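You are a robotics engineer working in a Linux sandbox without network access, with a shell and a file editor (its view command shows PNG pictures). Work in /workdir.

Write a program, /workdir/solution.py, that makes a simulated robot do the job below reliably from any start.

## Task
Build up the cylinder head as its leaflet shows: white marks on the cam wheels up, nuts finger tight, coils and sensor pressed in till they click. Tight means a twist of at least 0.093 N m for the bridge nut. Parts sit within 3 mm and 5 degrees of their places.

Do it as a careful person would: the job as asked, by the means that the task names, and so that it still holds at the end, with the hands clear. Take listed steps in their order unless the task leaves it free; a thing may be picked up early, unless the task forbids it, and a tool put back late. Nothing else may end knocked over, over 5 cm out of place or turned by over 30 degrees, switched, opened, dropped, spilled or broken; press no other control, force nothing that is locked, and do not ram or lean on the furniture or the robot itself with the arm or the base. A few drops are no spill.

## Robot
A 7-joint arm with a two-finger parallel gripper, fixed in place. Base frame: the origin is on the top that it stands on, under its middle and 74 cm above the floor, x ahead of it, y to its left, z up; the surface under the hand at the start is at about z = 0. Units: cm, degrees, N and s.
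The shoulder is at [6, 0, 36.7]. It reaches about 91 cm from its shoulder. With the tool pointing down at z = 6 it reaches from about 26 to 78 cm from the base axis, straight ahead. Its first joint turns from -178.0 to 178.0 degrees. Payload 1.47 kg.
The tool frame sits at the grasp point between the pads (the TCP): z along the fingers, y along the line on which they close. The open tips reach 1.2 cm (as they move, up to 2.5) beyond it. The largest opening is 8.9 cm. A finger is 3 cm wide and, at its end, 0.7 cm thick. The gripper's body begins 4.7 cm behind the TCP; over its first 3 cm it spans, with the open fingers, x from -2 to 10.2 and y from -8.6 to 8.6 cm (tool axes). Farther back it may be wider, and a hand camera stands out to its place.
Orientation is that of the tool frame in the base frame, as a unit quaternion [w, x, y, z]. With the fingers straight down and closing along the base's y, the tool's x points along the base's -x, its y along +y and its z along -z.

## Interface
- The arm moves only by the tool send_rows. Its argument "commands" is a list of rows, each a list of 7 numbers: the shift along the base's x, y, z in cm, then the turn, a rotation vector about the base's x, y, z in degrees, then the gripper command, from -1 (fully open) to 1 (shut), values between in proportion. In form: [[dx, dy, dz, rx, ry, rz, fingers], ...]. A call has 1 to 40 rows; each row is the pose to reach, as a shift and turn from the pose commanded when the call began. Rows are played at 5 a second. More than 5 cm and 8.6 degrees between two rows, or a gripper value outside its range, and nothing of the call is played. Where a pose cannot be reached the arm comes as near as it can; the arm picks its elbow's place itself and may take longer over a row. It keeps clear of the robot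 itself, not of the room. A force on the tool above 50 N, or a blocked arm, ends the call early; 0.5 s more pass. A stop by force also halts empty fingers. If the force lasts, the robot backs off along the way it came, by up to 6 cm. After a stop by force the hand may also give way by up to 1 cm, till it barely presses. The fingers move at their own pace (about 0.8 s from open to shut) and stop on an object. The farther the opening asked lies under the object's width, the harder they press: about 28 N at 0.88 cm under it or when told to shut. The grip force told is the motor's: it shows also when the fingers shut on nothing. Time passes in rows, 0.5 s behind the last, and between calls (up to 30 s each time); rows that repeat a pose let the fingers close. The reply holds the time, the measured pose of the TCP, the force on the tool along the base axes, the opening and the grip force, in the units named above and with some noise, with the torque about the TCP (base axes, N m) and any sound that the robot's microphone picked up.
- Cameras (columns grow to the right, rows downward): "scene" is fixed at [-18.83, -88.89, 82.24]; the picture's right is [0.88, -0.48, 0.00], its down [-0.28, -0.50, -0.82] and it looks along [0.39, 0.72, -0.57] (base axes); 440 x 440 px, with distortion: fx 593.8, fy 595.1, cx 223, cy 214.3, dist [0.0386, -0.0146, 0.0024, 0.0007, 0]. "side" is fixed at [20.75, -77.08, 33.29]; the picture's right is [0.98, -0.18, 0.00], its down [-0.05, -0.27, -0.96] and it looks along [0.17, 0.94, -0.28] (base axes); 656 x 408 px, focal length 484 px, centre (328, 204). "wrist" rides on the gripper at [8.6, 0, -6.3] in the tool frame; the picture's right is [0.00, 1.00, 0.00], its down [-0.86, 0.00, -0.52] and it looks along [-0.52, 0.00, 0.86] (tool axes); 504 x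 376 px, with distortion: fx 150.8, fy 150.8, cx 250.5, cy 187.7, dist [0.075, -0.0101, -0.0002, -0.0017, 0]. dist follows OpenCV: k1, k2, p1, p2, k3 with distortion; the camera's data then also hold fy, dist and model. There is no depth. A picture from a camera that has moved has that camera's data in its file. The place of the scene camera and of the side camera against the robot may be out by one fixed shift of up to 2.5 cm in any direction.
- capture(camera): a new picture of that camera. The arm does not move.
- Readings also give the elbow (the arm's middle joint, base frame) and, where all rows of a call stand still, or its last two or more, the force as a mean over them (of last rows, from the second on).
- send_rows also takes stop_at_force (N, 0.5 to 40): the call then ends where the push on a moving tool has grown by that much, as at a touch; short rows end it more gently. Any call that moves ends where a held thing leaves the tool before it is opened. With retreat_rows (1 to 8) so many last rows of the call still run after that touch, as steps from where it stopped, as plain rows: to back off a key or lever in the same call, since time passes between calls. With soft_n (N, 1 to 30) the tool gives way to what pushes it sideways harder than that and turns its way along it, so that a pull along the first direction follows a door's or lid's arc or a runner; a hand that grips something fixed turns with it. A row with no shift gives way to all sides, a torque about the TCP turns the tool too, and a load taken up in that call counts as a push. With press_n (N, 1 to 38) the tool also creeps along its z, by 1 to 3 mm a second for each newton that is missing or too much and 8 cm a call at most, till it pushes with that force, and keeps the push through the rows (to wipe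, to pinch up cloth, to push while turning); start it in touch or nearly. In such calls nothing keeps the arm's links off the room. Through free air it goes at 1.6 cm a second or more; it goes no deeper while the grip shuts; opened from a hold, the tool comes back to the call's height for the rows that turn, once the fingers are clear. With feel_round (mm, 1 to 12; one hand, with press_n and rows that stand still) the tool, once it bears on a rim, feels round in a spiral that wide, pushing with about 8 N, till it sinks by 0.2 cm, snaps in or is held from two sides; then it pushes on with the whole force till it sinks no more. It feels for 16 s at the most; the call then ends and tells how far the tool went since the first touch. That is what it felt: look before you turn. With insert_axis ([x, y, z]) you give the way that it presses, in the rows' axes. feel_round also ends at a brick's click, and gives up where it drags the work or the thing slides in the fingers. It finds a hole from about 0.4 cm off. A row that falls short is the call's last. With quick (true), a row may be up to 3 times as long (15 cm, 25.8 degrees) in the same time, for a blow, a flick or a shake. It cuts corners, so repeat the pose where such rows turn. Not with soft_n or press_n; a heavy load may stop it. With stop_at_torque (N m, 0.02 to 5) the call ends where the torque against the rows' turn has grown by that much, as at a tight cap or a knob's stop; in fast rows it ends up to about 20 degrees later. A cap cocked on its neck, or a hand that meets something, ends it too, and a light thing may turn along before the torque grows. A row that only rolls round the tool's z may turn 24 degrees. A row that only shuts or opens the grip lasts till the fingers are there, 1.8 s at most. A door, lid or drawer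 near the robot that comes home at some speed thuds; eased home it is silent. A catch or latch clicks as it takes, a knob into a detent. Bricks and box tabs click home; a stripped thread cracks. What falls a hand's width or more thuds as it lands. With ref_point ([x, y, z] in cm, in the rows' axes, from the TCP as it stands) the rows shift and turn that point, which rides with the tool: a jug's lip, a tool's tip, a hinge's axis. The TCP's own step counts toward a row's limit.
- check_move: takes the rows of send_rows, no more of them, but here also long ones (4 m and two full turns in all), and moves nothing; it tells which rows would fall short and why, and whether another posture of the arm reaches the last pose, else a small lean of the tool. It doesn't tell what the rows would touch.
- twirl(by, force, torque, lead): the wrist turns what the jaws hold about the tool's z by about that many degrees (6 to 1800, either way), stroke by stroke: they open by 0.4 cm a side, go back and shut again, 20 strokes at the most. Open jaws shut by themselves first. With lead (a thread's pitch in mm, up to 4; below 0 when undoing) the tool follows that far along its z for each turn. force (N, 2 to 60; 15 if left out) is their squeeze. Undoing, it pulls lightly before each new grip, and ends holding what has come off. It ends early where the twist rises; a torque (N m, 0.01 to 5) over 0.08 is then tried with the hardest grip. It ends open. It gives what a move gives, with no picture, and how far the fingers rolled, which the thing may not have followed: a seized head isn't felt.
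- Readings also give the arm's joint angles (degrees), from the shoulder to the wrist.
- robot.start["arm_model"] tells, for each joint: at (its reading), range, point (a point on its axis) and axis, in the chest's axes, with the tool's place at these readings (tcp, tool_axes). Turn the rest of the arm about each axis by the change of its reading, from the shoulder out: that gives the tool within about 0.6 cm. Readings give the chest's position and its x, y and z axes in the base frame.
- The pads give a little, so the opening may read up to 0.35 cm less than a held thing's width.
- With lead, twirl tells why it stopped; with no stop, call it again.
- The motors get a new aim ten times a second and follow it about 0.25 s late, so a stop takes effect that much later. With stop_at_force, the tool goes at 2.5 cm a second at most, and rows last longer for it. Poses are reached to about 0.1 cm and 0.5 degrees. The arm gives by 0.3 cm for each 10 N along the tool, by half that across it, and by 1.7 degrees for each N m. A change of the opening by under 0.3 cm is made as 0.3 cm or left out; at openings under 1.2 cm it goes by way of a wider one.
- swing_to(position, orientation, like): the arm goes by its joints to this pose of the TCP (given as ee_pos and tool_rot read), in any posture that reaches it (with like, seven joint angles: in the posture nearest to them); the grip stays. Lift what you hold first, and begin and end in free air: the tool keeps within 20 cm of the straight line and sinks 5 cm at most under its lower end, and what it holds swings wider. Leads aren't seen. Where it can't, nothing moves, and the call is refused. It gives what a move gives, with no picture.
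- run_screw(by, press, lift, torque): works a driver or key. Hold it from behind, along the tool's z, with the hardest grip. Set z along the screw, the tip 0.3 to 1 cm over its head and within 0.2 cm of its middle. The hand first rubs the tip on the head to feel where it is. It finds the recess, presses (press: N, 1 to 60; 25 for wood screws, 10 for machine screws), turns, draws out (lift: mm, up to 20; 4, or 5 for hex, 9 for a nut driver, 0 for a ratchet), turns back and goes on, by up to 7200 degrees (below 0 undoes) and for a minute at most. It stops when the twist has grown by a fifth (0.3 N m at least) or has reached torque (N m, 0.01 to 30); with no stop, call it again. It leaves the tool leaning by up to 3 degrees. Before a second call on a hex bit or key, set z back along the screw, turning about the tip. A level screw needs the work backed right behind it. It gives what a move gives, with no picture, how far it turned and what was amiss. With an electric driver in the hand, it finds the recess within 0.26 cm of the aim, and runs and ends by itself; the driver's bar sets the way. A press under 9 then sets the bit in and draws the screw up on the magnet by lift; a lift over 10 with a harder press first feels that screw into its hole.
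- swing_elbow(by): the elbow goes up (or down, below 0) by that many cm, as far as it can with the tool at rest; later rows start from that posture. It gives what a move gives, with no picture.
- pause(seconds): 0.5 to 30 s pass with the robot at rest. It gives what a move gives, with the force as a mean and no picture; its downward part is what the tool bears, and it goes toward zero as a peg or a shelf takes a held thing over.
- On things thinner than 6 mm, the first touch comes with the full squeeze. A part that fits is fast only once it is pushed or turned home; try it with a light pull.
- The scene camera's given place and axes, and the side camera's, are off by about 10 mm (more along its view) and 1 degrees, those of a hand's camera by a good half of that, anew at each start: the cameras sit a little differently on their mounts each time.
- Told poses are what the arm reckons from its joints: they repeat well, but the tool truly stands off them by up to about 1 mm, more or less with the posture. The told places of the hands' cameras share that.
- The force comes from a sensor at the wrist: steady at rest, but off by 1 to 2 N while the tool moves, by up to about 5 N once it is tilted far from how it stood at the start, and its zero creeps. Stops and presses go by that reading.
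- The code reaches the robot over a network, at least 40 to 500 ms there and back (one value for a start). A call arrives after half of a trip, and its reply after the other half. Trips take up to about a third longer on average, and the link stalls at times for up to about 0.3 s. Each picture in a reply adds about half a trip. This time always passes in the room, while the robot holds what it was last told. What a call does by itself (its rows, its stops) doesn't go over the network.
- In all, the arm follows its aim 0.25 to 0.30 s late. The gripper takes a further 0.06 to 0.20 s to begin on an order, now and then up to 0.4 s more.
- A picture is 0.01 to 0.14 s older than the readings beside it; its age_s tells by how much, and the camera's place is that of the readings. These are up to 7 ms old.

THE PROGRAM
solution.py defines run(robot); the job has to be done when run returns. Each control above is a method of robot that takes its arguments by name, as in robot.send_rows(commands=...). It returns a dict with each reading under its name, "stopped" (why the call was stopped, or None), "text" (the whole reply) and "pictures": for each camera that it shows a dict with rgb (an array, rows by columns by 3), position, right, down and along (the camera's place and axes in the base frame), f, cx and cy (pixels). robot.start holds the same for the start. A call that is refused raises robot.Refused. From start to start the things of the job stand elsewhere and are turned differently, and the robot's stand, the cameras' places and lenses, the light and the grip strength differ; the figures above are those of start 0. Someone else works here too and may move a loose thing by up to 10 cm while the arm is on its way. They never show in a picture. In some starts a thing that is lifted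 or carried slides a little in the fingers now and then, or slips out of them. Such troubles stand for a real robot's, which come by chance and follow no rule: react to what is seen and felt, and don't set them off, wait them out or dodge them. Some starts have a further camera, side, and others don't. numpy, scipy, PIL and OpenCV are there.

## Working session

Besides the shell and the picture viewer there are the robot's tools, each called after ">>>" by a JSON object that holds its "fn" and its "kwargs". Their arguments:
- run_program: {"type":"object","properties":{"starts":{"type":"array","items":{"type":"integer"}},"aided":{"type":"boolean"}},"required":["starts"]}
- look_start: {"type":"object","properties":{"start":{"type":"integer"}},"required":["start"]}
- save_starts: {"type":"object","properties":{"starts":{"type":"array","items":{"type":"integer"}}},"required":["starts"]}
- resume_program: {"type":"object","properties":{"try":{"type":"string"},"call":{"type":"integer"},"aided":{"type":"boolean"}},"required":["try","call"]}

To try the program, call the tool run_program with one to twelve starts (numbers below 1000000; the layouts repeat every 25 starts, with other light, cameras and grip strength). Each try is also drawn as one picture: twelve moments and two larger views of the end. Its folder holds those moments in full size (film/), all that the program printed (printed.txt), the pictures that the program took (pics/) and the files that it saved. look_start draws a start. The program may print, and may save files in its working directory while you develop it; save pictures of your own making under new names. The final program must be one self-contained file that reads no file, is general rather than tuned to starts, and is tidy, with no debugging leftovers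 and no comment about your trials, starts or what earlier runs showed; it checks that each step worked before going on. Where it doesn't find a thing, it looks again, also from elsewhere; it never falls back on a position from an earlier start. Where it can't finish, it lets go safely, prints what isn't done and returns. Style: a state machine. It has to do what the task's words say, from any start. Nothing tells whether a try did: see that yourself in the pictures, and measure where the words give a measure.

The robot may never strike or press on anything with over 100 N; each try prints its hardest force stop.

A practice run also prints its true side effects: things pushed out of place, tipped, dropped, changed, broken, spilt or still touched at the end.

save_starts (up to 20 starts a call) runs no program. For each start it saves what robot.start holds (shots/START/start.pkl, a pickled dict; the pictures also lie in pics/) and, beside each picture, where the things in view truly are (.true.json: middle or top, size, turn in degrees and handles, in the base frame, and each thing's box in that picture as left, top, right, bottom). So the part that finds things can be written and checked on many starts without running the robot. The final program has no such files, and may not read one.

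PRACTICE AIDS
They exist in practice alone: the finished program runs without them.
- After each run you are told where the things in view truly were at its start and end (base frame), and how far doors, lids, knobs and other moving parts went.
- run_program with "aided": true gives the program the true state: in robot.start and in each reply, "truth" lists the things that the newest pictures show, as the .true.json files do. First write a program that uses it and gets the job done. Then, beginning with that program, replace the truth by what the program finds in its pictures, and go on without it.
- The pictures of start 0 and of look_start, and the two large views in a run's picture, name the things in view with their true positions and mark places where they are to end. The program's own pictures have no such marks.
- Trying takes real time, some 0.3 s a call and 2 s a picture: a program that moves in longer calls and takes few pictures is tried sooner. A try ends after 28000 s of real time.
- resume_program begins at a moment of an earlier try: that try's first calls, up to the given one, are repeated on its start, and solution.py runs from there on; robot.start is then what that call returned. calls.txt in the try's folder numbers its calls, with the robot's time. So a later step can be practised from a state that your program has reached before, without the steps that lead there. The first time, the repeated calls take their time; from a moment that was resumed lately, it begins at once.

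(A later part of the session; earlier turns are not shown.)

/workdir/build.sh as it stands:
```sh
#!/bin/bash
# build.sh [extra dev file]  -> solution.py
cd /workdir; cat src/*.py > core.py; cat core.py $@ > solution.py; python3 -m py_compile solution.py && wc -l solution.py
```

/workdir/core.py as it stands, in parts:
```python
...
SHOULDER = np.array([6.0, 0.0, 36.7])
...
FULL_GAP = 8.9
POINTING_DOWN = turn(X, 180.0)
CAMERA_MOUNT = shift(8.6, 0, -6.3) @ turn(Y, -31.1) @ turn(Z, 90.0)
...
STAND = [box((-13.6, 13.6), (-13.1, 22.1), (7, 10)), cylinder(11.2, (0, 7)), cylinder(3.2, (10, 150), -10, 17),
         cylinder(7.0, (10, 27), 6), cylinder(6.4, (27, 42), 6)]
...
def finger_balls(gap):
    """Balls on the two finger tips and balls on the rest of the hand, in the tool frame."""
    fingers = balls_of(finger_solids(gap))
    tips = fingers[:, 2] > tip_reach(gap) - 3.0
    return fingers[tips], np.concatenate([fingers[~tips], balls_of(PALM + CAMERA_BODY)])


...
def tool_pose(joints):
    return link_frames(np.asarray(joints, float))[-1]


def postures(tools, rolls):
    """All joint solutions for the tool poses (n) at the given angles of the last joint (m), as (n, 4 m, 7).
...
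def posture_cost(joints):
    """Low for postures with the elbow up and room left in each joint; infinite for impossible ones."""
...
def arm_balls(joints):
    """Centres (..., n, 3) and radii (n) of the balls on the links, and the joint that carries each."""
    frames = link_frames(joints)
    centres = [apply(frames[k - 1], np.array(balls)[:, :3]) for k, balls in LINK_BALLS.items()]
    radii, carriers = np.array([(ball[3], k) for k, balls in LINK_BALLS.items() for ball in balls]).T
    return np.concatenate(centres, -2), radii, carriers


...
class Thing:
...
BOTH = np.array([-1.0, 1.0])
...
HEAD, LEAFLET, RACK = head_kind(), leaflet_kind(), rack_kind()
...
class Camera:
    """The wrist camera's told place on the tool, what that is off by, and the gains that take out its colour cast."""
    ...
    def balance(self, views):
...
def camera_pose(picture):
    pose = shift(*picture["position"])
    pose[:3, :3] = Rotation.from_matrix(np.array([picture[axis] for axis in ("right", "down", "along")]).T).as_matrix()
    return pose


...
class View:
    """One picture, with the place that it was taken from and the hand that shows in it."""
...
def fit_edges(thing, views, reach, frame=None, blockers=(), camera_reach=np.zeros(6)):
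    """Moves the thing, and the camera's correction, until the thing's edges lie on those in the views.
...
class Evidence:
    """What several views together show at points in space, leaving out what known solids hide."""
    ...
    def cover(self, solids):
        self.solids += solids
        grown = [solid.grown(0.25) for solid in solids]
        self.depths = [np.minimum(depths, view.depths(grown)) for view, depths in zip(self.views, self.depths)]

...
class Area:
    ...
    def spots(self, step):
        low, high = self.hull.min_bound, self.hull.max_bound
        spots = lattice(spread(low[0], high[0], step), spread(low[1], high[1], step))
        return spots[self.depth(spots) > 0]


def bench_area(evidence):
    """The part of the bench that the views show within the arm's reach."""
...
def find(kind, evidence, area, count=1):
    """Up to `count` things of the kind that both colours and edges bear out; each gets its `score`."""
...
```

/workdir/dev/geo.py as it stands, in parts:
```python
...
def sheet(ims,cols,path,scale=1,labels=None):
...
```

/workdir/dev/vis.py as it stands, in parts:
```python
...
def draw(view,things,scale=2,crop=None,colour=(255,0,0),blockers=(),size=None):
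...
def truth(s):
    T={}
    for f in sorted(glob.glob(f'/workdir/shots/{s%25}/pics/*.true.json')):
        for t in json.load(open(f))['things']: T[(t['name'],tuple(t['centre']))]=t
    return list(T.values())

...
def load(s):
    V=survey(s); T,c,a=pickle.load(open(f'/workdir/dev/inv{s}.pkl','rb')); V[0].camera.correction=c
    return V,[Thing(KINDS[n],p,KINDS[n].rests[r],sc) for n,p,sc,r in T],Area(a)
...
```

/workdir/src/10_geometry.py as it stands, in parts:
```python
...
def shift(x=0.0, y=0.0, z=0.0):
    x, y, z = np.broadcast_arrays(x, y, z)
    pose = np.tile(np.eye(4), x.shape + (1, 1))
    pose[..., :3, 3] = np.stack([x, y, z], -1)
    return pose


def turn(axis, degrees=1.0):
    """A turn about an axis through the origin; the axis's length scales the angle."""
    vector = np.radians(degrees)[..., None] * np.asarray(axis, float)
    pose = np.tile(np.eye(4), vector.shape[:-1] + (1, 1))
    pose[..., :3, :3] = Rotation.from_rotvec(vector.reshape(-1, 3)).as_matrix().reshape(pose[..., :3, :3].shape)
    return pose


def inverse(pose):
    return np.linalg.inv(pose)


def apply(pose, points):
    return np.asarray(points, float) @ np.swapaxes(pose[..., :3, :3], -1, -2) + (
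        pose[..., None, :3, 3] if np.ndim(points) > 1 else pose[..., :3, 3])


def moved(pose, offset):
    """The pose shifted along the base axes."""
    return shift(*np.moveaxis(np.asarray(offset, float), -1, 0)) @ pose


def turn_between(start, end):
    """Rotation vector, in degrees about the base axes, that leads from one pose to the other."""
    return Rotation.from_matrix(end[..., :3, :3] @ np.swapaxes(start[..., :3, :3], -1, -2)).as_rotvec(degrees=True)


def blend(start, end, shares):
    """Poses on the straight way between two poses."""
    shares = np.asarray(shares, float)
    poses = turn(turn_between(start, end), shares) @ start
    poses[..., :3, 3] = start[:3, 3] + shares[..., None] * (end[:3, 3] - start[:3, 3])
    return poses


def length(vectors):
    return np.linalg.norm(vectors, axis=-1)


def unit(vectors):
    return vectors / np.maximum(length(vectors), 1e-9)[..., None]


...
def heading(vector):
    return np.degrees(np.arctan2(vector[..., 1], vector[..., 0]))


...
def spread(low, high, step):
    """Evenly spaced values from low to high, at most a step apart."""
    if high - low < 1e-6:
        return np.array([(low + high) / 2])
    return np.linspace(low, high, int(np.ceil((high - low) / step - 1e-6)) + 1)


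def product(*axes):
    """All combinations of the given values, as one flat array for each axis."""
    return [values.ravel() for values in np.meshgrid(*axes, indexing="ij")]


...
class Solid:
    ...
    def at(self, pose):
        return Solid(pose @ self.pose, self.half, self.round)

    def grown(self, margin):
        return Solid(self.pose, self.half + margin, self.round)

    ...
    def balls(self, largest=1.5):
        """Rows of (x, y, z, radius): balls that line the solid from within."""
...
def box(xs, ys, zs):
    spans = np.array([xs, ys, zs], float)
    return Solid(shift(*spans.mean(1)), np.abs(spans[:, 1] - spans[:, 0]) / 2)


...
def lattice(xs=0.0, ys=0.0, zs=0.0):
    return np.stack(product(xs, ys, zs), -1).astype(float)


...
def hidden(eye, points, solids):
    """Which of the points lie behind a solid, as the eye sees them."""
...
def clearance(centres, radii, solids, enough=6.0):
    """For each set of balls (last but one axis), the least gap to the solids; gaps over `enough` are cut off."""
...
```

View /workdir/v/a.png

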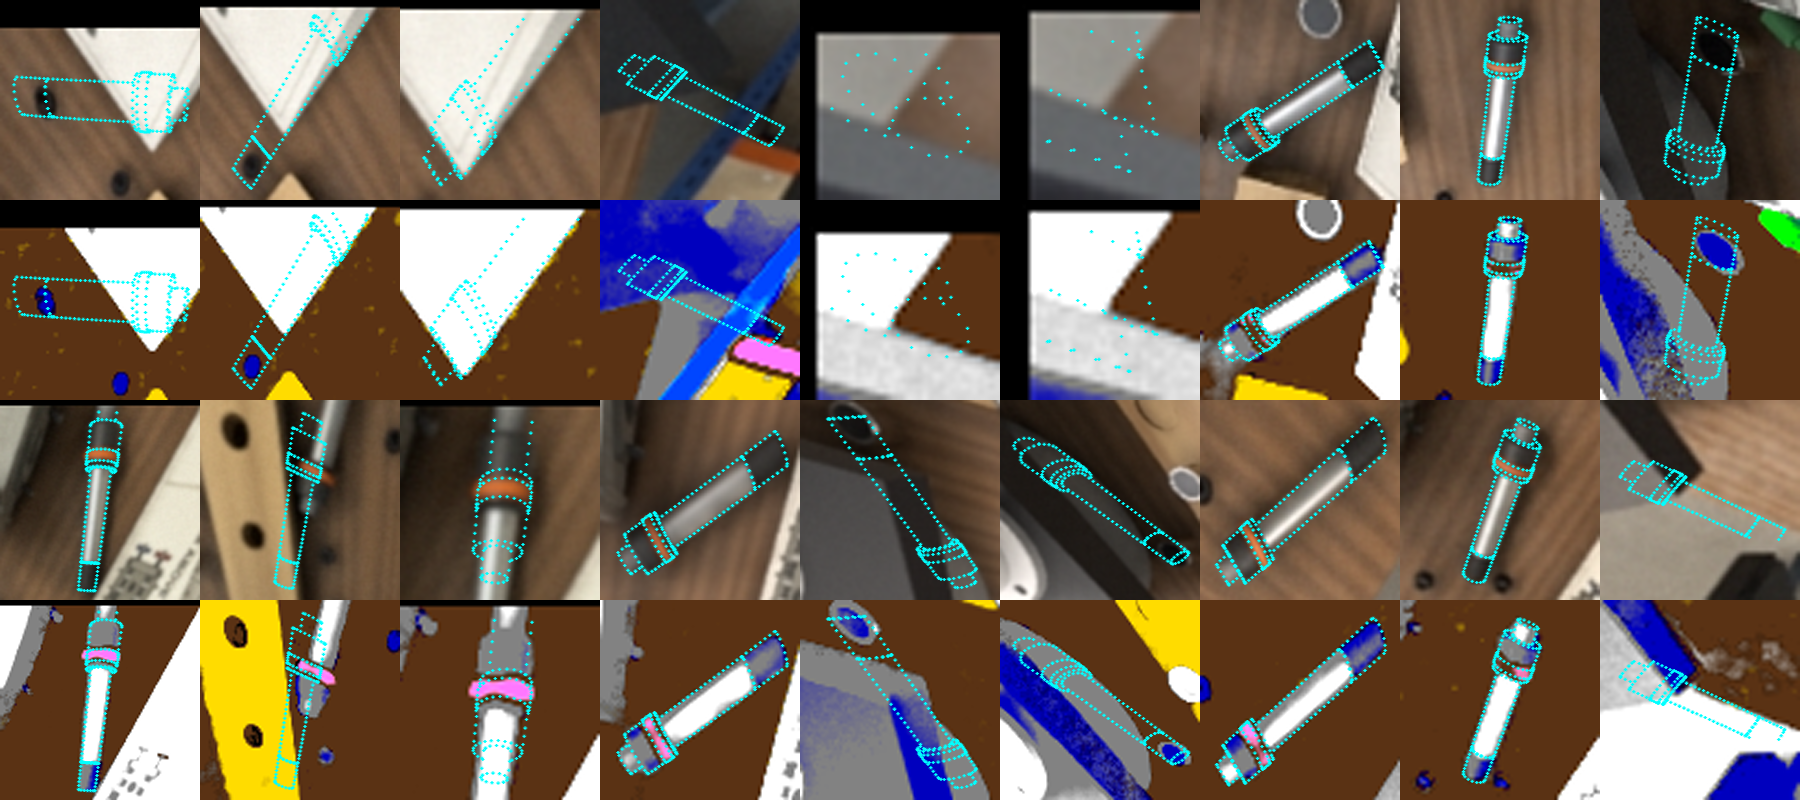

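```bash
cd /workdir && cat > src/60_paths.py <<'E'


# ---------------------------------------------------------------------------------------------------------
# Room for the arm, and paths through it
# ---------------------------------------------------------------------------------------------------------

TIP_MARGIN, HAND_MARGIN, LINK_MARGIN, SWING_MARGIN = 0.12, 0.5, 1.0, 1.5
ROLLS = np.arange(-170.0, 171.0, 4.0)
JOINT_WEIGHTS = np.array([1.0, 1.0, 0.7, 0.8, 0.5, 0.5, 0.25])
STAND_ZONE = [solid.grown(0.5) for solid in STAND]
HAND_BULK = np.array([(0, y, z, 3.6) for y in BOTH * 2.5 for z in (-7, -13)] + [(9.2, 0, -7.4, 2.4), (0, 0, 0, 2.8)])
NO_LOAD = np.zeros((0, 4))


def ball_room(poses, balls, solids):
    return clearance(apply(poses, balls[:, :3]), balls[:, 3], solids) if len(balls) else np.full(poses.shape[:-2], 6.0)


def hand_room(tools, gap, obstacles):
    """The gap that the hand has to spare at each pose."""
    tips, rest = finger_balls(round(gap, 1))
    solids = obstacles + STAND_ZONE
    return np.minimum(ball_room(tools, tips, solids) - TIP_MARGIN, ball_room(tools, rest, solids) - HAND_MARGIN)


def arm_room(joints, obstacles, load=NO_LOAD):
    """The gap that the arm's links have to spare in each posture, from the room and from the robot itself."""
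    centres, radii, carriers = arm_balls(joints)
    carried = np.r_[HAND_BULK, load[::6]]
    hand = apply(tool_pose(joints), carried[:, :3])
    upper, outer, inner, wrist = carriers <= 2, carriers >= 4, carriers <= 4, carriers >= 5
    gaps = [clearance(centres[:, outer], radii[outer], obstacles + STAND), clearance(centres[:, upper], radii[upper], STAND[2:3])]
    for some, some_radii, others in ((hand, carried[:, 3], inner), (centres[:, wrist], radii[wrist], upper)):
        distances = length(some[:, :, None] - centres[:, None, others]) - some_radii[:, None] - radii[others]
        gaps.append(distances.min((1, 2)) - 1.0)
    return np.minimum.reduce(gaps) - LINK_MARGIN


def joint_distance(a, b):
    return length((a - b) * JOINT_WEIGHTS)


def best_postures(tools, obstacles, load=NO_LOAD, tries=6):
    """For each tool pose the best posture that has room, and its cost, which is infinite if there is none."""
    joints = postures(tools, ROLLS)
    costs = posture_cost(joints)
    rows, picks = np.arange(len(tools))[:, None], np.argsort(costs, 1)[:, :2 * tries:2]
    joints, costs = np.nan_to_num(joints[rows, picks]), costs[rows, picks]
    room = arm_room(joints.reshape(-1, 7), obstacles, load).reshape(costs.shape)
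    costs = np.where(room > 0, costs + 0.25 * np.maximum(2 - room, 0), np.inf)
    best = rows[:, 0], np.argmin(costs, 1)
    return joints[best], costs[best]


def along(stops, step):
    """Tool poses on the straight lines through the stops."""
    legs = [blend(a, b, spread(0, 1, step / max(length(b[:3, 3] - a[:3, 3]), step))[1:]) for a, b in zip(stops, stops[1:])]
    return np.concatenate([stops[0][None], *legs])


def follow(joints, tools):
    """The postures in which the arm would follow the tool poses, or None if it cannot."""
    track = []
    for choices in postures(tools, np.clip(joints[6] + np.arange(-60, 61, 2.0), -172, 172)):
        steps = joint_distance(choices, joints)
        costs = np.nan_to_num(posture_cost(choices) + steps / 15, nan=np.inf, posinf=np.inf)
        if np.isinf(costs.min()) or steps[np.argmin(costs)] > 30:
            return None
        joints = choices[np.argmin(costs)]
        track.append(joints)
    return np.array(track)


def swing_room(start, end, gap, load, obstacles):
    """The least gap to spare while the joints go evenly from one posture to the other."""
    joints = start + spread(0, 1, 2.5 / max(joint_distance(start, end), 2.5))[:, None] * (end - start)
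    tools = tool_pose(joints)
    room = np.minimum.reduce([hand_room(tools, gap, obstacles), ball_room(tools, load, obstacles + STAND) - HAND_MARGIN,
                              arm_room(joints, obstacles, load) + 1.0])
    away = np.minimum(joint_distance(joints, start), joint_distance(joints, end))
    return np.min(room - np.minimum(SWING_MARGIN, min(room[0], room[-1]) - 0.3 + away / 6))


@lru_cache(maxsize=None)
def high_postures():
    """Postures high over the bench, which lead from any side of it to any other."""
    azimuth, radius, height = product(np.arange(-135.0, 136, 22.5), [32.0, 45.0], [30.0, 42.0])
    tools = moved(turn(Z, azimuth) @ shift(radius, 0, height) @ POINTING_DOWN, SHOULDER * X)
    joints, costs = best_postures(tools, [])
    return joints[np.isfinite(costs)]


def swing_path(start, goal, gap, load, obstacles, barred=()):
    """The shortest chain of postures with room between each two, or None. `barred` are swings that are ruled out."""
    nodes = high_postures().copy()
    share = joint_distance(nodes, start) / (joint_distance(nodes, start) + joint_distance(nodes, goal))
    nodes[:, 6] = start[6] + share * (goal[6] - start[6])
    nodes = np.r_[[start], nodes, [goal]]
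    waiting, reached = [(0.0, 0.0, [0])], set()
    for _ in range(400):
        if not waiting:
            break
        _, spent, chain = heapq.heappop(waiting)
        last = nodes[chain[-2:]]
        if chain[-1] in reached or len(chain) > 1 and (
                any(joint_distance(last, swing).max() < 3 for swing in barred) or swing_room(*last, gap, load, obstacles) < 0):
            continue
        if chain[-1] == len(nodes) - 1:
            return nodes[chain[1:]]
        reached.add(chain[-1])
        for k in set(range(len(nodes))) - reached:
            cost = spent + joint_distance(nodes[k], last[-1]) + 12
            heapq.heappush(waiting, (cost + 1.3 * joint_distance(nodes[k], goal), cost, chain + [k]))
    return None
E
cat > src/70_arm.py <<'E'


# ---------------------------------------------------------------------------------------------------------
# Driving the arm
# ---------------------------------------------------------------------------------------------------------

class Setback(Exception):
    """A step did not work out; the job goes on from what is seen and felt then."""


class Arm:
    """Moves the tool to poses in the base frame and keeps the newest readings."""

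    def __init__(self, robot):
        self.robot = robot
        self.read(robot.start)
        self.opening = FULL_GAP if self.gap > FULL_GAP - 0.3 else self.gap
        self.camera = Camera(inverse(self.pose) @ camera_pose(robot.start["pictures"]["wrist"]))

    def read(self, reply):
        w, x, y, z = reply["tool_rot"]
        self.pose = shift(*reply["ee_pos"])
        self.pose[:3, :3] = Rotation.from_quat([x, y, z, w]).as_matrix()
        self.joints, self.force = np.array(reply["joint angles"], float), np.array(reply["ft_force"], float)
        self.gap, self.stopped, self.text = reply["finger_gap"], reply.get("stopped"), reply.get("text", "")

    def call(self, control, **arguments):
        """Runs one of the robot's controls; tells whether it ran to its end."""
        try:
            self.read(getattr(self.robot, control)(**arguments))
        except self.robot.Refused as refusal:
            raise Setback(f"{control} was refused: {refusal}") from None
        return not self.stopped

    def rows(self, stops, step, turn_step=8.0):
        poses = []
        for start, end in zip([self.pose, *stops], stops):
            count = max(length(end[:3, 3] - start[:3, 3]) / step, length(turn_between(start, end)) / turn_step, 1)
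            poses += list(blend(start, end, spread(0, 1, 1 / count)[1:]))
        fingers = float(np.clip(1 - self.opening / 4.46, -1, 1))
        return [[*map(float, pose[:3, 3] - self.pose[:3, 3]), *map(float, turn_between(self.pose, pose)), fingers]
                for pose in poses]

    def line(self, *stops, step=2.5, **options):
        """Goes straight from stop to stop, by `step` a row; tells whether nothing stopped it."""
        for stop in stops:
            rows = self.rows([stop], step)
            while len(rows) > 40:
                if not self.call("send_rows", commands=rows[:36], **options):
                    return False
                rows = self.rows([stop], step)
            if not self.call("send_rows", commands=rows, **options):
                return False
        return True

    def go(self, *stops, step=2.5):
        if not self.line(*stops, step=step):
            raise Setback(f"the arm was stopped: {self.stopped}")

    def feel(self, *stops, force=5.0, step=0.2):
        """Goes slowly through the stops till it touches something; tells whether it did."""
        return not self.line(*stops, step=step, stop_at_force=force)

    def reaches(self, stops):
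        rows = self.rows(stops, 4.5)
        return not self.robot.check_move(commands=rows[::-1][::len(rows) // 40 + 1][::-1]).get("would fall short")

    def stand(self, rows=1, **options):
        return self.call("send_rows", commands=self.rows([self.pose], 1.0) * rows, **options)

    def set_fingers(self, opening):
        self.opening = opening
        self.stand(2)

    def rest(self, seconds=0.5):
        self.call("pause", seconds=seconds)

    def align(self, target, tolerance=0.03):
        """Goes to a pose in free air and takes out what the arm is off by."""
        for _ in range(3):
            self.go(target, step=1.5)
            self.rest()
            if length(self.pose[:3, 3] - target[:3, 3]) < tolerance and length(turn_between(self.pose, target)) < 0.2:
                break

    def look(self):
        self.rest()
        return View(self.robot.capture(camera="wrist")["pictures"]["wrist"], self.camera, self.gap)

    def hop(self, joints):
        tool = tool_pose(joints)
        x, y, z, w = map(float, Rotation.from_matrix(tool[:3, :3]).as_quat())
        return self.call("swing_to", position=tool[:3, 3].tolist(), orientation=[w, x, y, z], like=joints.tolist())

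    def swing(self, goal, obstacles, load=NO_LOAD):
        """Goes to a posture by hops short enough that the robot keeps to the planned path."""
        barred = []
        for _ in range(16):
            path = swing_path(self.joints, goal, self.gap, load, obstacles, barred)
            if path is None:
                break
            start, hops = self.joints, np.ceil(joint_distance(self.joints, path[0]) / 65 + 1e-6)
            try:
                arrived = self.hop(start + (path[0] - start) / hops)
            except Setback:
                barred.append(np.array([start, path[0]]))
                continue
            if not arrived:
                raise Setback(f"the arm was stopped: {self.stopped}")
            if len(path) == hops == 1:
                return
        raise Setback("no free path was found for the arm")
E
cat > src/65_viewpoints.py <<'E'


# ---------------------------------------------------------------------------------------------------------
# Choosing where to look from
# ---------------------------------------------------------------------------------------------------------

def viewpoints(places, yaws, obstacles):
    """Postures that have room, with the tool pointing down over the places and turned by each of the yaws."""
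    tools = moved(turn(Z, np.asarray(yaws, float)) @ POINTING_DOWN, places[:, None]).reshape(-1, 4, 4)
    tools = tools[hand_room(tools, FULL_GAP, obstacles) > SWING_MARGIN]
    if not len(tools):
        return np.zeros((0, 7))
    joints, costs = best_postures(tools, obstacles, tries=2)
    return joints[(costs < 1.5) & (arm_room(joints, obstacles) > 1.0)]


def sight(camera, points, blockers):
    """How well a camera at that pose would show the points: 1 from 30 cm straight above, 0 if not at all."""
    local, rays = apply(inverse(camera), points), points - camera[:3, 3]
    framed = (np.abs(local[:, 0]) < 1.3 * local[:, 2]) & (local[:, 1] > -local[:, 2]) & (local[:, 1] < 0.2 * local[:, 2])
    quality = framed * np.minimum(30 / length(rays), 1.3) ** 2 * np.sqrt(np.clip(-unit(rays)[:, 2], 0, 1))
    quality[framed] *= ~hidden(camera[:3, 3], points[framed], blockers)
    return quality


def covering_postures(choices, points, blockers, views, most):
    """Picks the postures from which the points show best, as far as the views so far leave something to see."""
    sights = np.array([sight(tool_pose(joints) @ CAMERA_MOUNT, points, blockers) for joints in choices])
    unseen = np.exp(-sum((sight(view.pose, points, blockers) for view in views), np.zeros(len(points))))
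    chosen = []
    while len(chosen) < min(most, len(choices)):
        gains = (1 - np.exp(-sights)) @ unseen ** 2
        gains[chosen] = 0
        if gains.max() <= 0:
            break
        chosen.append(int(np.argmax(gains)))
        unseen = unseen * np.exp(-sights[chosen[-1]])
    return choices[chosen]


def tour(start, stops):
    """The postures in an order that keeps the swings short."""
    left, order = list(stops), [start]
    while left:
        order.append(left.pop(int(np.argmin(joint_distance(np.array(left), order[-1])))))
    return order[1:]
E
cat > dev/s1.py <<'E'

import pickle,time
def run(robot):
    arm=Arm(robot); t0=time.process_time(); log=[]
    def visit(stops,obst):
        out=[]
        for q in stops:
            try: arm.swing(q,obst)
            except Setback as e: print('setback',e,q.round()); continue
            out.append(arm.look())
        return out
    if arm.pose[2,3]<35: arm.go(moved(arm.pose,(35-arm.pose[2,3])*Z))
    unknown=[box((-150,150),(-150,150),(-5,28))]
    az=np.arange(-105.,106,30); tools=moved(turn(Z,az)@shift(43,0,34)@turn(Z,-90.)@POINTING_DOWN,SHOULDER*X)
    Q=best_postures(tools,unknown)[0]
    if arm.joints[0]+arm.joints[2]>0: Q=Q[::-1]
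    V=visit(Q,unknown); arm.camera.balance(V)
    E=Evidence(V,list(STAND)); area=bench_area(E)
    L=find(LEAFLET,E,area)[0]; E.cover(L.solids); H=find(HEAD,E,area)[0]
    wall=box((-40,-18.5),(-150,150),(0,150)).at(L.pose)
    obst=[box((-150,150),(-150,150),(-5,14.5)),wall]+L.solids
    Q=[]
    for yaw,z in zip(np.arange(0,360,45.),[18.5,24]*4):
        c=viewpoints(H.pose[:3,3]+lattice([0,-4,4],[0,-4,4],z)-5*apply(turn(Z,yaw),X),[yaw],obst)
        if len(c): Q.append(c[0])
    V2=visit(tour(arm.joints,Q),obst)
    for k in range(2): q=fit_edges(H,V+V2,[.6,.6,0,0,0,1.5] if k==0 else [.2,.2,0,0,0,.5],camera_reach=[.3,.3,.3,.8,.8,.8],blockers=STAND+L.solids)
    bl=STAND+L.solids+H.solids
    area=bench_area(Evidence(V+V2,bl)); P=area.spots(4.)+1.5*Z; P=P[clearance(P[:,None],0,bl)>0]; P=P[length(P-SHOULDER*X)<86]
    a,r=product(np.arange(-135.,136,15),[30.,42,54,64]); places=apply(turn(Z,a)@shift(r,0,24),0*X)+SHOULDER*X
    C=viewpoints(places,np.arange(0,360,60),obst); Q=covering_postures(C,P,bl,V+V2,10)
    V3=visit(tour(arm.joints,Q),obst)
    print('head',H.pose[:2,3].round(2),heading(H.pose[:3,0]).round(2),round(q,2),len(V),len(V2),len(V3),len(C),'cpu',round(time.process_time()-t0,1))
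    for v in V+V2+V3: v.__dict__.pop('colours',None)
    pickle.dump(dict(views=[dict(rgb=v.rgb,told=v.told,focal=v.focal,centre=v.centre,lens=v.lens) for v in V+V2+V3],n=(len(V),len(V2),len(V3)),mount=arm.camera.mount),open('survey2.pkl','wb'))
E
./build.sh dev/s1.py
```

```text
1239 solution.py
```

>>> {"fn": "run_program", "kwargs": {"starts": [24,10]}}

```text
start 24: the program ran to its end; ended at 101 s after 86 calls; force stops 0; side effects: none; picture: runs/014_start24/film.png
truly, at the start (base frame, cm): cylinder head middle [27.5, 23.7, 6.3], turned -78.0 degrees; bucket tappet middle [37.7, 4.7, 1.3], turned 107.0 degrees; bucket tappet middle [35.0, -22.1, 1.3], turned 119.0 degrees; bucket tappet middle [26.5, -30.5, 1.3], turned 166.0 degrees; bucket tappet middle [9.7, -28.2, 1.3], turned -71.0 degrees; bucket tappet middle [36.0, -30.3, 1.3], turned -109.0 degrees; bucket tappet middle [35.1, -13.1, 1.3], turned 67.0 degrees; bucket tappet middle [44.3, 10.2, 1.3], turned -91.0 degrees; bucket tappet middle [21.3, 3.1, 1.3], turned 168.0 degrees; inlet camshaft middle [20.5, 58.1, 2.3], turned 0.0 degrees; exhaust camshaft middle [51.1, 63.1, 2.2], turned 140.0 degrees; bearing bridge middle [12.8, 50.2, 1.1], turned -74.0 degrees; bearing bridge middle [3.9, 27.4, 1.1], turned 166.0 degrees; bridge nut middle [46.5, -32.7, 0.7], turned -25.0 degrees; bridge nut middle [29.2, 6.7, 0.7], turned 44.0 degrees; bridge nut middle [49.8, -19.0, 0.7], turned -11.0 degrees
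truly, at the end (base frame, cm): cylinder head middle [27.5, 23.7, 6.3], turned -78.0 degrees; bucket tappet middle [37.7, 4.7, 1.3], turned 107.0 degrees; bucket tappet middle [35.0, -22.1, 1.3], turned 119.0 degrees; bucket tappet middle [26.5, -30.5, 1.3], turned 166.0 degrees; bucket tappet middle [9.7, -28.2, 1.3], turned -71.0 degrees; bucket tappet middle [36.0, -30.3, 1.3], turned -109.0 degrees; bucket tappet middle [35.1, -13.1, 1.3], turned 67.0 degrees; bucket tappet middle [44.3, 10.2, 1.3], turned -91.0 degrees; bucket tappet middle [21.3, 3.1, 1.3], turned 168.0 degrees; inlet camshaft middle [20.5, 58.1, 2.3], turned 0.0 degrees; exhaust camshaft middle [51.1, 63.1, 2.2], turned 140.0 degrees; bearing bridge middle [12.8, 50.2, 1.1], turned -74.0 degrees; bearing bridge middle [3.9, 27.4, 1.1], turned 166.0 degrees; bridge nut middle [46.5, -32.7, 0.7], turned -25.0 degrees; bridge nut middle [29.2, 6.7, 0.7], turned 44.0 degrees; bridge nut middle [49.8, -19.0, 0.7], turned -11.0 degrees
head [27.12 25.35] -78.32 0.69 8 8 10 349 cpu 3.2

start 10: the program ran to its end; ended at 101 s after 84 calls; force stops 0; side effects: none; picture: runs/014_start10/film.png
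truly, at the start (base frame, cm): cylinder head middle [46.9, 14.3, 6.3], turned -135.0 degrees; bucket tappet middle [32.1, 24.9, 1.3], turned -76.0 degrees; bucket tappet middle [34.1, -5.5, 1.3], turned 42.0 degrees; bucket tappet middle [42.7, -4.6, 1.3], turned 69.0 degrees; bucket tappet middle [17.0, -21.6, 1.3], turned 123.0 degrees; bucket tappet middle [27.6, -13.8, 1.3], turned -78.0 degrees; bucket tappet middle [10.3, -20.3, 1.3], turned 44.0 degrees; bucket tappet middle [31.5, -10.1, 1.3], turned -160.0 degrees; bucket tappet middle [30.2, 18.5, 1.3], turned 121.0 degrees; inlet camshaft middle [70.1, 41.1, 2.3], turned 45.0 degrees; exhaust camshaft middle [81.9, 28.4, 4.0], turned -135.0 degrees; bearing bridge middle [54.0, 55.1, 1.1], turned -32.0 degrees; bearing bridge middle [33.0, 39.0, 1.1], turned 123.0 degrees; bridge nut middle [35.1, -28.2, 0.7], turned 20.0 degrees; bridge nut middle [38.4, -23.9, 0.7], turned 4.0 degrees; bridge nut middle [37.3, -3.0, 0.7], turned 128.0 degrees
truly, at the end (base frame, cm): cylinder head middle [46.9, 14.3, 6.3], turned -135.0 degrees; bucket tappet middle [32.1, 24.9, 1.3], turned -76.0 degrees; bucket tappet middle [34.1, -5.5, 1.3], turned 42.0 degrees; bucket tappet middle [42.7, -4.6, 1.3], turned 69.0 degrees; bucket tappet middle [17.0, -21.6, 1.3], turned 123.0 degrees; bucket tappet middle [27.6, -13.8, 1.3], turned -78.0 degrees; bucket tappet middle [10.3, -20.3, 1.3], turned 44.0 degrees; bucket tappet middle [31.5, -10.1, 1.3], turned -160.0 degrees; bucket tappet middle [30.2, 18.5, 1.3], turned 121.0 degrees; inlet camshaft middle [70.1, 41.1, 2.3], turned 45.0 degrees; exhaust camshaft middle [81.9, 28.4, 4.0], turned -135.0 degrees; bearing bridge middle [54.0, 55.1, 1.1], turned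 -32.0 degrees; bearing bridge middle [33.0, 39.0, 1.1], turned 123.0 degrees; bridge nut middle [35.1, -28.2, 0.7], turned 20.0 degrees; bridge nut middle [38.4, -23.9, 0.7], turned 4.0 degrees; bridge nut middle [37.3, -3.0, 0.7], turned 128.0 degrees
head [48.09 15.62] -134.88 0.58 8 8 10 341 cpu 3.2
```

>>> {"fn": "run_program", "kwargs": {"starts": [26,27,32,37,14]}}

```text
start 26: the program ran to its end; ended at 103 s after 85 calls; force stops 0; side effects: none; picture: runs/015_start26/film.png
truly, at the start (base frame, cm): cylinder head middle [31.7, 4.0, 6.3], turned -91.0 degrees; bucket tappet middle [26.9, -14.3, 1.3], turned 76.0 degrees; bucket tappet middle [31.1, -25.6, 1.3], turned 17.0 degrees; bucket tappet middle [18.6, -40.6, 1.3], turned -94.0 degrees; bucket tappet middle [7.3, -45.1, 1.3], turned 30.0 degrees; bucket tappet middle [35.4, -19.5, 1.3], turned 69.0 degrees; bucket tappet middle [53.2, -34.1, 1.3], turned 49.0 degrees; bucket tappet middle [26.8, -50.1, 1.3], turned 172.0 degrees; bucket tappet middle [36.5, -48.9, 1.3], turned -63.0 degrees; inlet camshaft middle [31.3, 36.7, 4.0], turned -76.0 degrees; exhaust camshaft middle [40.2, 38.8, 4.0], turned -76.0 degrees; bearing bridge middle [8.0, 25.5, 1.1], turned -94.0 degrees; bearing bridge middle [7.1, 37.1, 1.1], turned -59.0 degrees; bridge nut middle [46.7, -48.3, 0.7], turned -170.0 degrees; bridge nut middle [43.3, -12.3, 0.7], turned 89.0 degrees; bridge nut middle [44.1, -19.7, 0.7], turned 157.0 degrees
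truly, at the end (base frame, cm): cylinder head middle [31.7, 4.0, 6.3], turned -91.0 degrees; bucket tappet middle [26.9, -14.3, 1.3], turned 76.0 degrees; bucket tappet middle [31.1, -25.6, 1.3], turned 17.0 degrees; bucket tappet middle [18.6, -40.6, 1.3], turned -94.0 degrees; bucket tappet middle [7.3, -45.1, 1.3], turned 30.0 degrees; bucket tappet middle [35.4, -19.5, 1.3], turned 69.0 degrees; bucket tappet middle [53.2, -34.1, 1.3], turned 49.0 degrees; bucket tappet middle [26.8, -50.1, 1.3], turned 172.0 degrees; bucket tappet middle [36.5, -48.9, 1.3], turned -63.0 degrees; inlet camshaft middle [31.3, 36.7, 4.0], turned -76.0 degrees; exhaust camshaft middle [40.2, 38.8, 4.0], turned -76.0 degrees; bearing bridge middle [8.0, 25.5, 1.1], turned -94.0 degrees; bearing bridge middle [7.1, 37.1, 1.1], turned -59.0 degrees; bridge nut middle [46.7, -48.3, 0.7], turned -170.0 degrees; bridge nut middle [43.3, -12.3, 0.7], turned 89.0 degrees; bridge nut middle [58.9, -24.2, 0.7], turned -67.0 degrees
head [31.75  5.7 ] -91.35 0.74 8 8 10 347 cpu 3.2

start 27: the program ran to its end; ended at 113 s after 89 calls; force stops 0; side effects: none; picture: runs/015_start27/film.png
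truly, at the start (base frame, cm): cylinder head middle [35.1, 4.5, 6.3], turned -45.0 degrees; bucket tappet middle [45.4, -7.6, 1.3], turned -143.0 degrees; bucket tappet middle [54.3, -6.1, 1.3], turned 136.0 degrees; bucket tappet middle [69.3, -20.4, 1.3], turned -164.0 degrees; bucket tappet middle [34.8, -16.4, 1.3], turned 101.0 degrees; bucket tappet middle [53.8, 7.1, 1.3], turned -29.0 degrees; bucket tappet middle [58.0, -9.4, 1.3], turned 35.0 degrees; bucket tappet middle [65.7, -33.2, 1.3], turned -113.0 degrees; bucket tappet middle [82.3, -21.6, 1.3], turned -108.0 degrees; inlet camshaft middle [6.0, 31.1, 4.0], turned -29.0 degrees; exhaust camshaft middle [10.5, 39.2, 4.0], turned -29.0 degrees; bearing bridge middle [17.8, 11.8, 1.1], turned 124.0 degrees; bearing bridge middle [20.3, 47.4, 1.1], turned 55.0 degrees; bridge nut middle [57.4, -38.6, 0.7], turned 20.0 degrees; bridge nut middle [83.9, -12.2, 0.7], turned -146.0 degrees; bridge nut middle [51.4, -2.6, 0.7], turned 94.0 degrees
truly, at the end (base frame, cm): cylinder head middle [35.1, 4.5, 6.3], turned -45.0 degrees; bucket tappet middle [45.4, -7.6, 1.3], turned -143.0 degrees; bucket tappet middle [54.3, -6.1, 1.3], turned 136.0 degrees; bucket tappet middle [69.3, -20.4, 1.3], turned -164.0 degrees; bucket tappet middle [34.8, -16.4, 1.3], turned 101.0 degrees; bucket tappet middle [53.8, 7.1, 1.3], turned -29.0 degrees; bucket tappet middle [58.0, -9.4, 1.3], turned 35.0 degrees; bucket tappet middle [65.7, -33.2, 1.3], turned -113.0 degrees; bucket tappet middle [82.3, -21.6, 1.3], turned -108.0 degrees; inlet camshaft middle [6.0, 31.1, 4.0], turned -29.0 degrees; exhaust camshaft middle [10.5, 39.2, 4.0], turned -29.0 degrees; bearing bridge middle [17.8, 11.8, 1.1], turned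 124.0 degrees; bearing bridge middle [20.3, 47.4, 1.1], turned 55.0 degrees; bridge nut middle [57.4, -38.6, 0.7], turned 20.0 degrees; bridge nut middle [83.9, -12.2, 0.7], turned -146.0 degrees; bridge nut middle [51.4, -2.6, 0.7], turned 94.0 degrees
head [33.93  5.66] -45.01 0.61 8 8 10 350 cpu 3.4

start 32: the program ran to its end; ended at 102 s after 84 calls; force stops 0; side effects: none; picture: runs/015_start32/film.png
truly, at the start (base frame, cm): cylinder head middle [24.6, 19.1, 6.3], turned -83.0 degrees; bucket tappet middle [40.0, 8.7, 1.3], turned 130.0 degrees; bucket tappet middle [34.5, -1.6, 1.3], turned 143.0 degrees; bucket tappet middle [21.5, -10.0, 2.3], turned 143.0 degrees; bucket tappet middle [32.5, -34.4, 1.3], turned -15.0 degrees; bucket tappet middle [34.1, -9.5, 1.3], turned -175.0 degrees; bucket tappet middle [57.1, -4.5, 1.3], turned -69.0 degrees; bucket tappet middle [34.1, -21.4, 1.3], turned -12.0 degrees; bucket tappet middle [8.6, -24.1, 1.3], turned -174.0 degrees; inlet camshaft middle [14.4, 54.6, 2.3], turned -8.0 degrees; exhaust camshaft middle [42.0, 53.6, 2.9], turned -171.0 degrees; bearing bridge middle [14.1, 38.5, 1.1], turned 111.0 degrees; bearing bridge middle [5.9, 45.7, 1.1], turned 97.0 degrees; bridge nut middle [48.4, -15.6, 0.7], turned -74.0 degrees; bridge nut middle [41.0, 0.4, 0.7], turned -99.0 degrees; bridge nut middle [39.5, -26.0, 0.7], turned 51.0 degrees
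truly, at the end (base frame, cm): cylinder head middle [24.6, 19.1, 6.3], turned -83.0 degrees; bucket tappet middle [40.0, 8.7, 1.3], turned 130.0 degrees; bucket tappet middle [34.5, -1.6, 1.3], turned 143.0 degrees; bucket tappet middle [21.5, -10.0, 2.3], turned 143.0 degrees; bucket tappet middle [32.5, -34.4, 1.3], turned -15.0 degrees; bucket tappet middle [34.1, -9.5, 1.3], turned -175.0 degrees; bucket tappet middle [57.1, -4.5, 1.3], turned -69.0 degrees; bucket tappet middle [34.1, -21.4, 1.3], turned -12.0 degrees; bucket tappet middle [8.6, -24.1, 1.3], turned -174.0 degrees; inlet camshaft middle [14.4, 54.6, 2.3], turned -8.0 degrees; exhaust camshaft middle [42.0, 53.6, 2.9], turned -171.0 degrees; bearing bridge middle [14.1, 38.5, 1.1], turned 111.0 degrees; bearing bridge middle [5.9, 45.7, 1.1], turned 97.0 degrees; bridge nut middle [48.4, -15.6, 0.7], turned -74.0 degrees; bridge nut middle [41.0, 0.4, 0.7], turned -99.0 degrees; bridge nut middle [39.5, -26.0, 0.7], turned 51.0 degrees
head [24.28 20.69] -83.01 0.45 8 8 10 348 cpu 3.2

start 37: the program ran to its end; ended at 125 s after 88 calls; force stops 0; side effects: none; picture: runs/015_start37/film.png
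truly, at the start (base frame, cm): cylinder head middle [28.0, 28.3, 6.3], turned -90.0 degrees; bucket tappet middle [14.7, -5.5, 1.3], turned 37.0 degrees; bucket tappet middle [21.5, 0.0, 2.3], turned 90.0 degrees; bucket tappet middle [28.2, 12.1, 1.3], turned -151.0 degrees; bucket tappet middle [43.2, -19.7, 1.3], turned 139.0 degrees; bucket tappet middle [34.6, -2.1, 1.3], turned 99.0 degrees; bucket tappet middle [37.9, 11.9, 1.3], turned -16.0 degrees; bucket tappet middle [33.1, -11.8, 1.3], turned -88.0 degrees; bucket tappet middle [32.2, -19.9, 1.3], turned 17.0 degrees; inlet camshaft middle [34.5, 69.1, 4.0], turned -106.0 degrees; exhaust camshaft middle [43.3, 66.5, 4.0], turned -106.0 degrees; bearing bridge middle [24.2, 74.5, 1.1], turned -175.0 degrees; bearing bridge middle [12.3, 52.1, 1.1], turned -18.0 degrees; bridge nut middle [56.5, 0.9, 0.7], turned -111.0 degrees; bridge nut middle [52.3, -5.7, 0.7], turned -59.0 degrees; bridge nut middle [48.3, -19.8, 0.7], turned -152.0 degrees
truly, at the end (base frame, cm): cylinder head middle [28.0, 28.3, 6.3], turned -90.0 degrees; bucket tappet middle [14.7, -5.5, 1.3], turned 37.0 degrees; bucket tappet middle [21.5, 0.0, 2.3], turned 90.0 degrees; bucket tappet middle [28.2, 12.1, 1.3], turned -151.0 degrees; bucket tappet middle [43.2, -19.7, 1.3], turned 139.0 degrees; bucket tappet middle [34.6, -2.1, 1.3], turned 99.0 degrees; bucket tappet middle [37.9, 11.9, 1.3], turned -16.0 degrees; bucket tappet middle [33.1, -11.8, 1.3], turned -88.0 degrees; bucket tappet middle [32.2, -19.9, 1.3], turned 17.0 degrees; inlet camshaft middle [34.5, 69.1, 4.0], turned -106.0 degrees; exhaust camshaft middle [43.3, 66.5, 4.0], turned -106.0 degrees; bearing bridge middle [24.2, 74.5, 1.1], turned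 -175.0 degrees; bearing bridge middle [12.3, 52.1, 1.1], turned -18.0 degrees; bridge nut middle [56.5, 0.9, 0.7], turned -111.0 degrees; bridge nut middle [52.3, -5.7, 0.7], turned -59.0 degrees; bridge nut middle [48.3, -19.8, 0.7], turned -152.0 degrees
head [27.95 30.01] -89.94 0.72 8 8 10 349 cpu 3.3

start 14: the program ran to its end; ended at 113 s after 85 calls; force stops 0; side effects: none; picture: runs/015_start14/film.png
truly, at the start (base frame, cm): cylinder head middle [27.6, 28.9, 6.3], turned -89.0 degrees; bucket tappet middle [11.0, 23.6, 1.3], turned -177.0 degrees; bucket tappet middle [57.4, 1.5, 1.3], turned -59.0 degrees; bucket tappet middle [21.5, -6.0, 2.3], turned 90.0 degrees; bucket tappet middle [34.0, 4.9, 1.3], turned -18.0 degrees; bucket tappet middle [34.2, -8.5, 1.3], turned -50.0 degrees; bucket tappet middle [36.6, 12.5, 1.3], turned -138.0 degrees; bucket tappet middle [30.0, -19.8, 1.3], turned -27.0 degrees; bucket tappet middle [14.0, -22.3, 1.3], turned -160.0 degrees; inlet camshaft middle [32.1, 62.9, 4.0], turned -91.0 degrees; exhaust camshaft middle [41.3, 62.8, 4.0], turned -91.0 degrees; bearing bridge middle [5.9, 52.0, 1.1], turned -77.0 degrees; bearing bridge middle [17.5, 65.3, 1.1], turned -14.0 degrees; bridge nut middle [49.6, -5.7, 0.7], turned 100.0 degrees; bridge nut middle [51.0, -14.5, 0.7], turned -7.0 degrees; bridge nut middle [35.8, -13.3, 0.7], turned -41.0 degrees
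truly, at the end (base frame, cm): cylinder head middle [27.6, 28.9, 6.3], turned -89.0 degrees; bucket tappet middle [11.0, 23.6, 1.3], turned -177.0 degrees; bucket tappet middle [57.4, 1.5, 1.3], turned -59.0 degrees; bucket tappet middle [21.5, -6.0, 2.3], turned 90.0 degrees; bucket tappet middle [34.0, 4.9, 1.3], turned -18.0 degrees; bucket tappet middle [34.2, -8.5, 1.3], turned -50.0 degrees; bucket tappet middle [36.6, 12.5, 1.3], turned -138.0 degrees; bucket tappet middle [30.0, -19.8, 1.3], turned -27.0 degrees; bucket tappet middle [14.0, -22.3, 1.3], turned -160.0 degrees; inlet camshaft middle [32.1, 62.9, 4.0], turned -91.0 degrees; exhaust camshaft middle [41.3, 62.8, 4.0], turned -91.0 degrees; bearing bridge middle [5.9, 52.0, 1.1], turned -77.0 degrees; bearing bridge middle [17.5, 65.3, 1.1], turned -14.0 degrees; bridge nut middle [49.6, -5.7, 0.7], turned 100.0 degrees; bridge nut middle [51.0, -14.5, 0.7], turned -7.0 degrees; bridge nut middle [35.8, -13.3, 0.7], turned -41.0 degrees
head [27.62 30.09] -88.86 0.29 8 8 10 341 cpu 3.2
```

```bash
cd /workdir && export OMP_NUM_THREADS=1; cat >> dev/vis.py <<'E'
def views_from(D):
    cam=Camera(D['mount']); V=[]
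    for d in D['views']:
        p=dict(rgb=d['rgb'],position=d['told'][:3,3],right=d['told'][:3,0],down=d['told'][:3,1],along=d['told'][:3,2],f=d['focal'][0],fy=d['focal'][1],cx=d['centre'][0],cy=d['centre'][1],dist=d['lens'])
        V.append(View(p,cam,d.get('gap',8.9)))
    cam.balance(V[:8]); return V
def survey2(s): return views_from(pickle.load(open(sorted(glob.glob(f'/workdir/runs/0*_start{s}/survey2.pkl'))[-1],'rb')))
def head_truth(s):
    h=[t for t in truth(s) if t['name']=='cylinder head'][0]; return shift(*h['centre'][:2],0)@turn(Z,h['yaw'])@shift(-1.7)
E
python3 - <<'E'
import sys; sys.path.insert(0,'/workdir/dev')
from vis import *
ims=[]
for s in (14,32,10,26):
    V=survey2(s); H=Thing(HEAD,head_truth(s)); cam=V[0].camera
    for k in range(4):
        q=fit_edges(H,V[8:16],[.3,.3,0,0,0,.5],camera_reach=[.3,.3,.3,.8,.8,.8],blockers=STAND)
        print(s,round(q,2),H.pose[:2,3],round(heading(H.pose[:3,0]),2),cam.correction[:3,3],turn_between(shift(),cam.correction))
    ims+=[draw(V[k],[H],crop=10,size=490) for k in (8,11)]
sheet(ims,4,'v/a.png')
E
```

```text
14 0.23 [27.6  30.66] -89.02 [-0.01  0.11 -0.37] [-0.09 -0.48 -0.12]
14 0.31 [27.6  30.67] -89.12 [-0.17 -0.18 -1.08] [-1.09 -0.61 -0.37]
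14 0.71 [27.59 30.65] -89.11 [-0.36  0.39 -1.89] [ 0.28 -0.25 -0.1 ]
14 0.71 [27.59 30.65] -89.08 [-0.36  0.39 -1.89] [ 0.3  -0.23 -0.12]
32 0.61 [24.23 20.83] -83.36 [-0.67  0.31  0.36] [-0.06 -0.41 -0.07]
32 0.61 [24.23 20.82] -83.59 [-0.66  0.31  0.37] [-0.03 -0.51  0.14]
32 0.61 [24.23 20.82] -83.82 [-0.65  0.31  0.37] [-0.04 -0.62  0.33]
32 0.61 [24.23 20.82] -84.04 [-0.64  0.31  0.36] [-0.03 -0.74  0.52]
10 0.63 [48.08 15.62] -135.12 [ 0.35  0.11 -0.28] [-0.15  0.32  0.12]
10 0.63 [48.08 15.62] -135.25 [ 0.36  0.11 -0.28] [-0.15  0.25  0.23]
10 0.63 [48.08 15.63] -135.37 [ 0.37  0.11 -0.28] [-0.15  0.19  0.33]
10 0.63 [48.08 15.63] -135.49 [ 0.38  0.11 -0.28] [-0.15  0.12  0.43]
26 0.74 [31.75  5.7 ] -91.19 [-0.4  -0.2   0.52] [ 0.47  0.14 -0.52]
26 0.75 [31.75  5.7 ] -91.12 [-0.4  -0.19  0.52] [ 0.48  0.17 -0.57]
26 0.75 [31.75  5.7 ] -91.06 [-0.41 -0.19  0.52] [ 0.48  0.21 -0.63]
26 0.74 [31.76  5.7 ] -91.0 [-0.41 -0.19  0.52] [ 0.48  0.24 -0.68]
```

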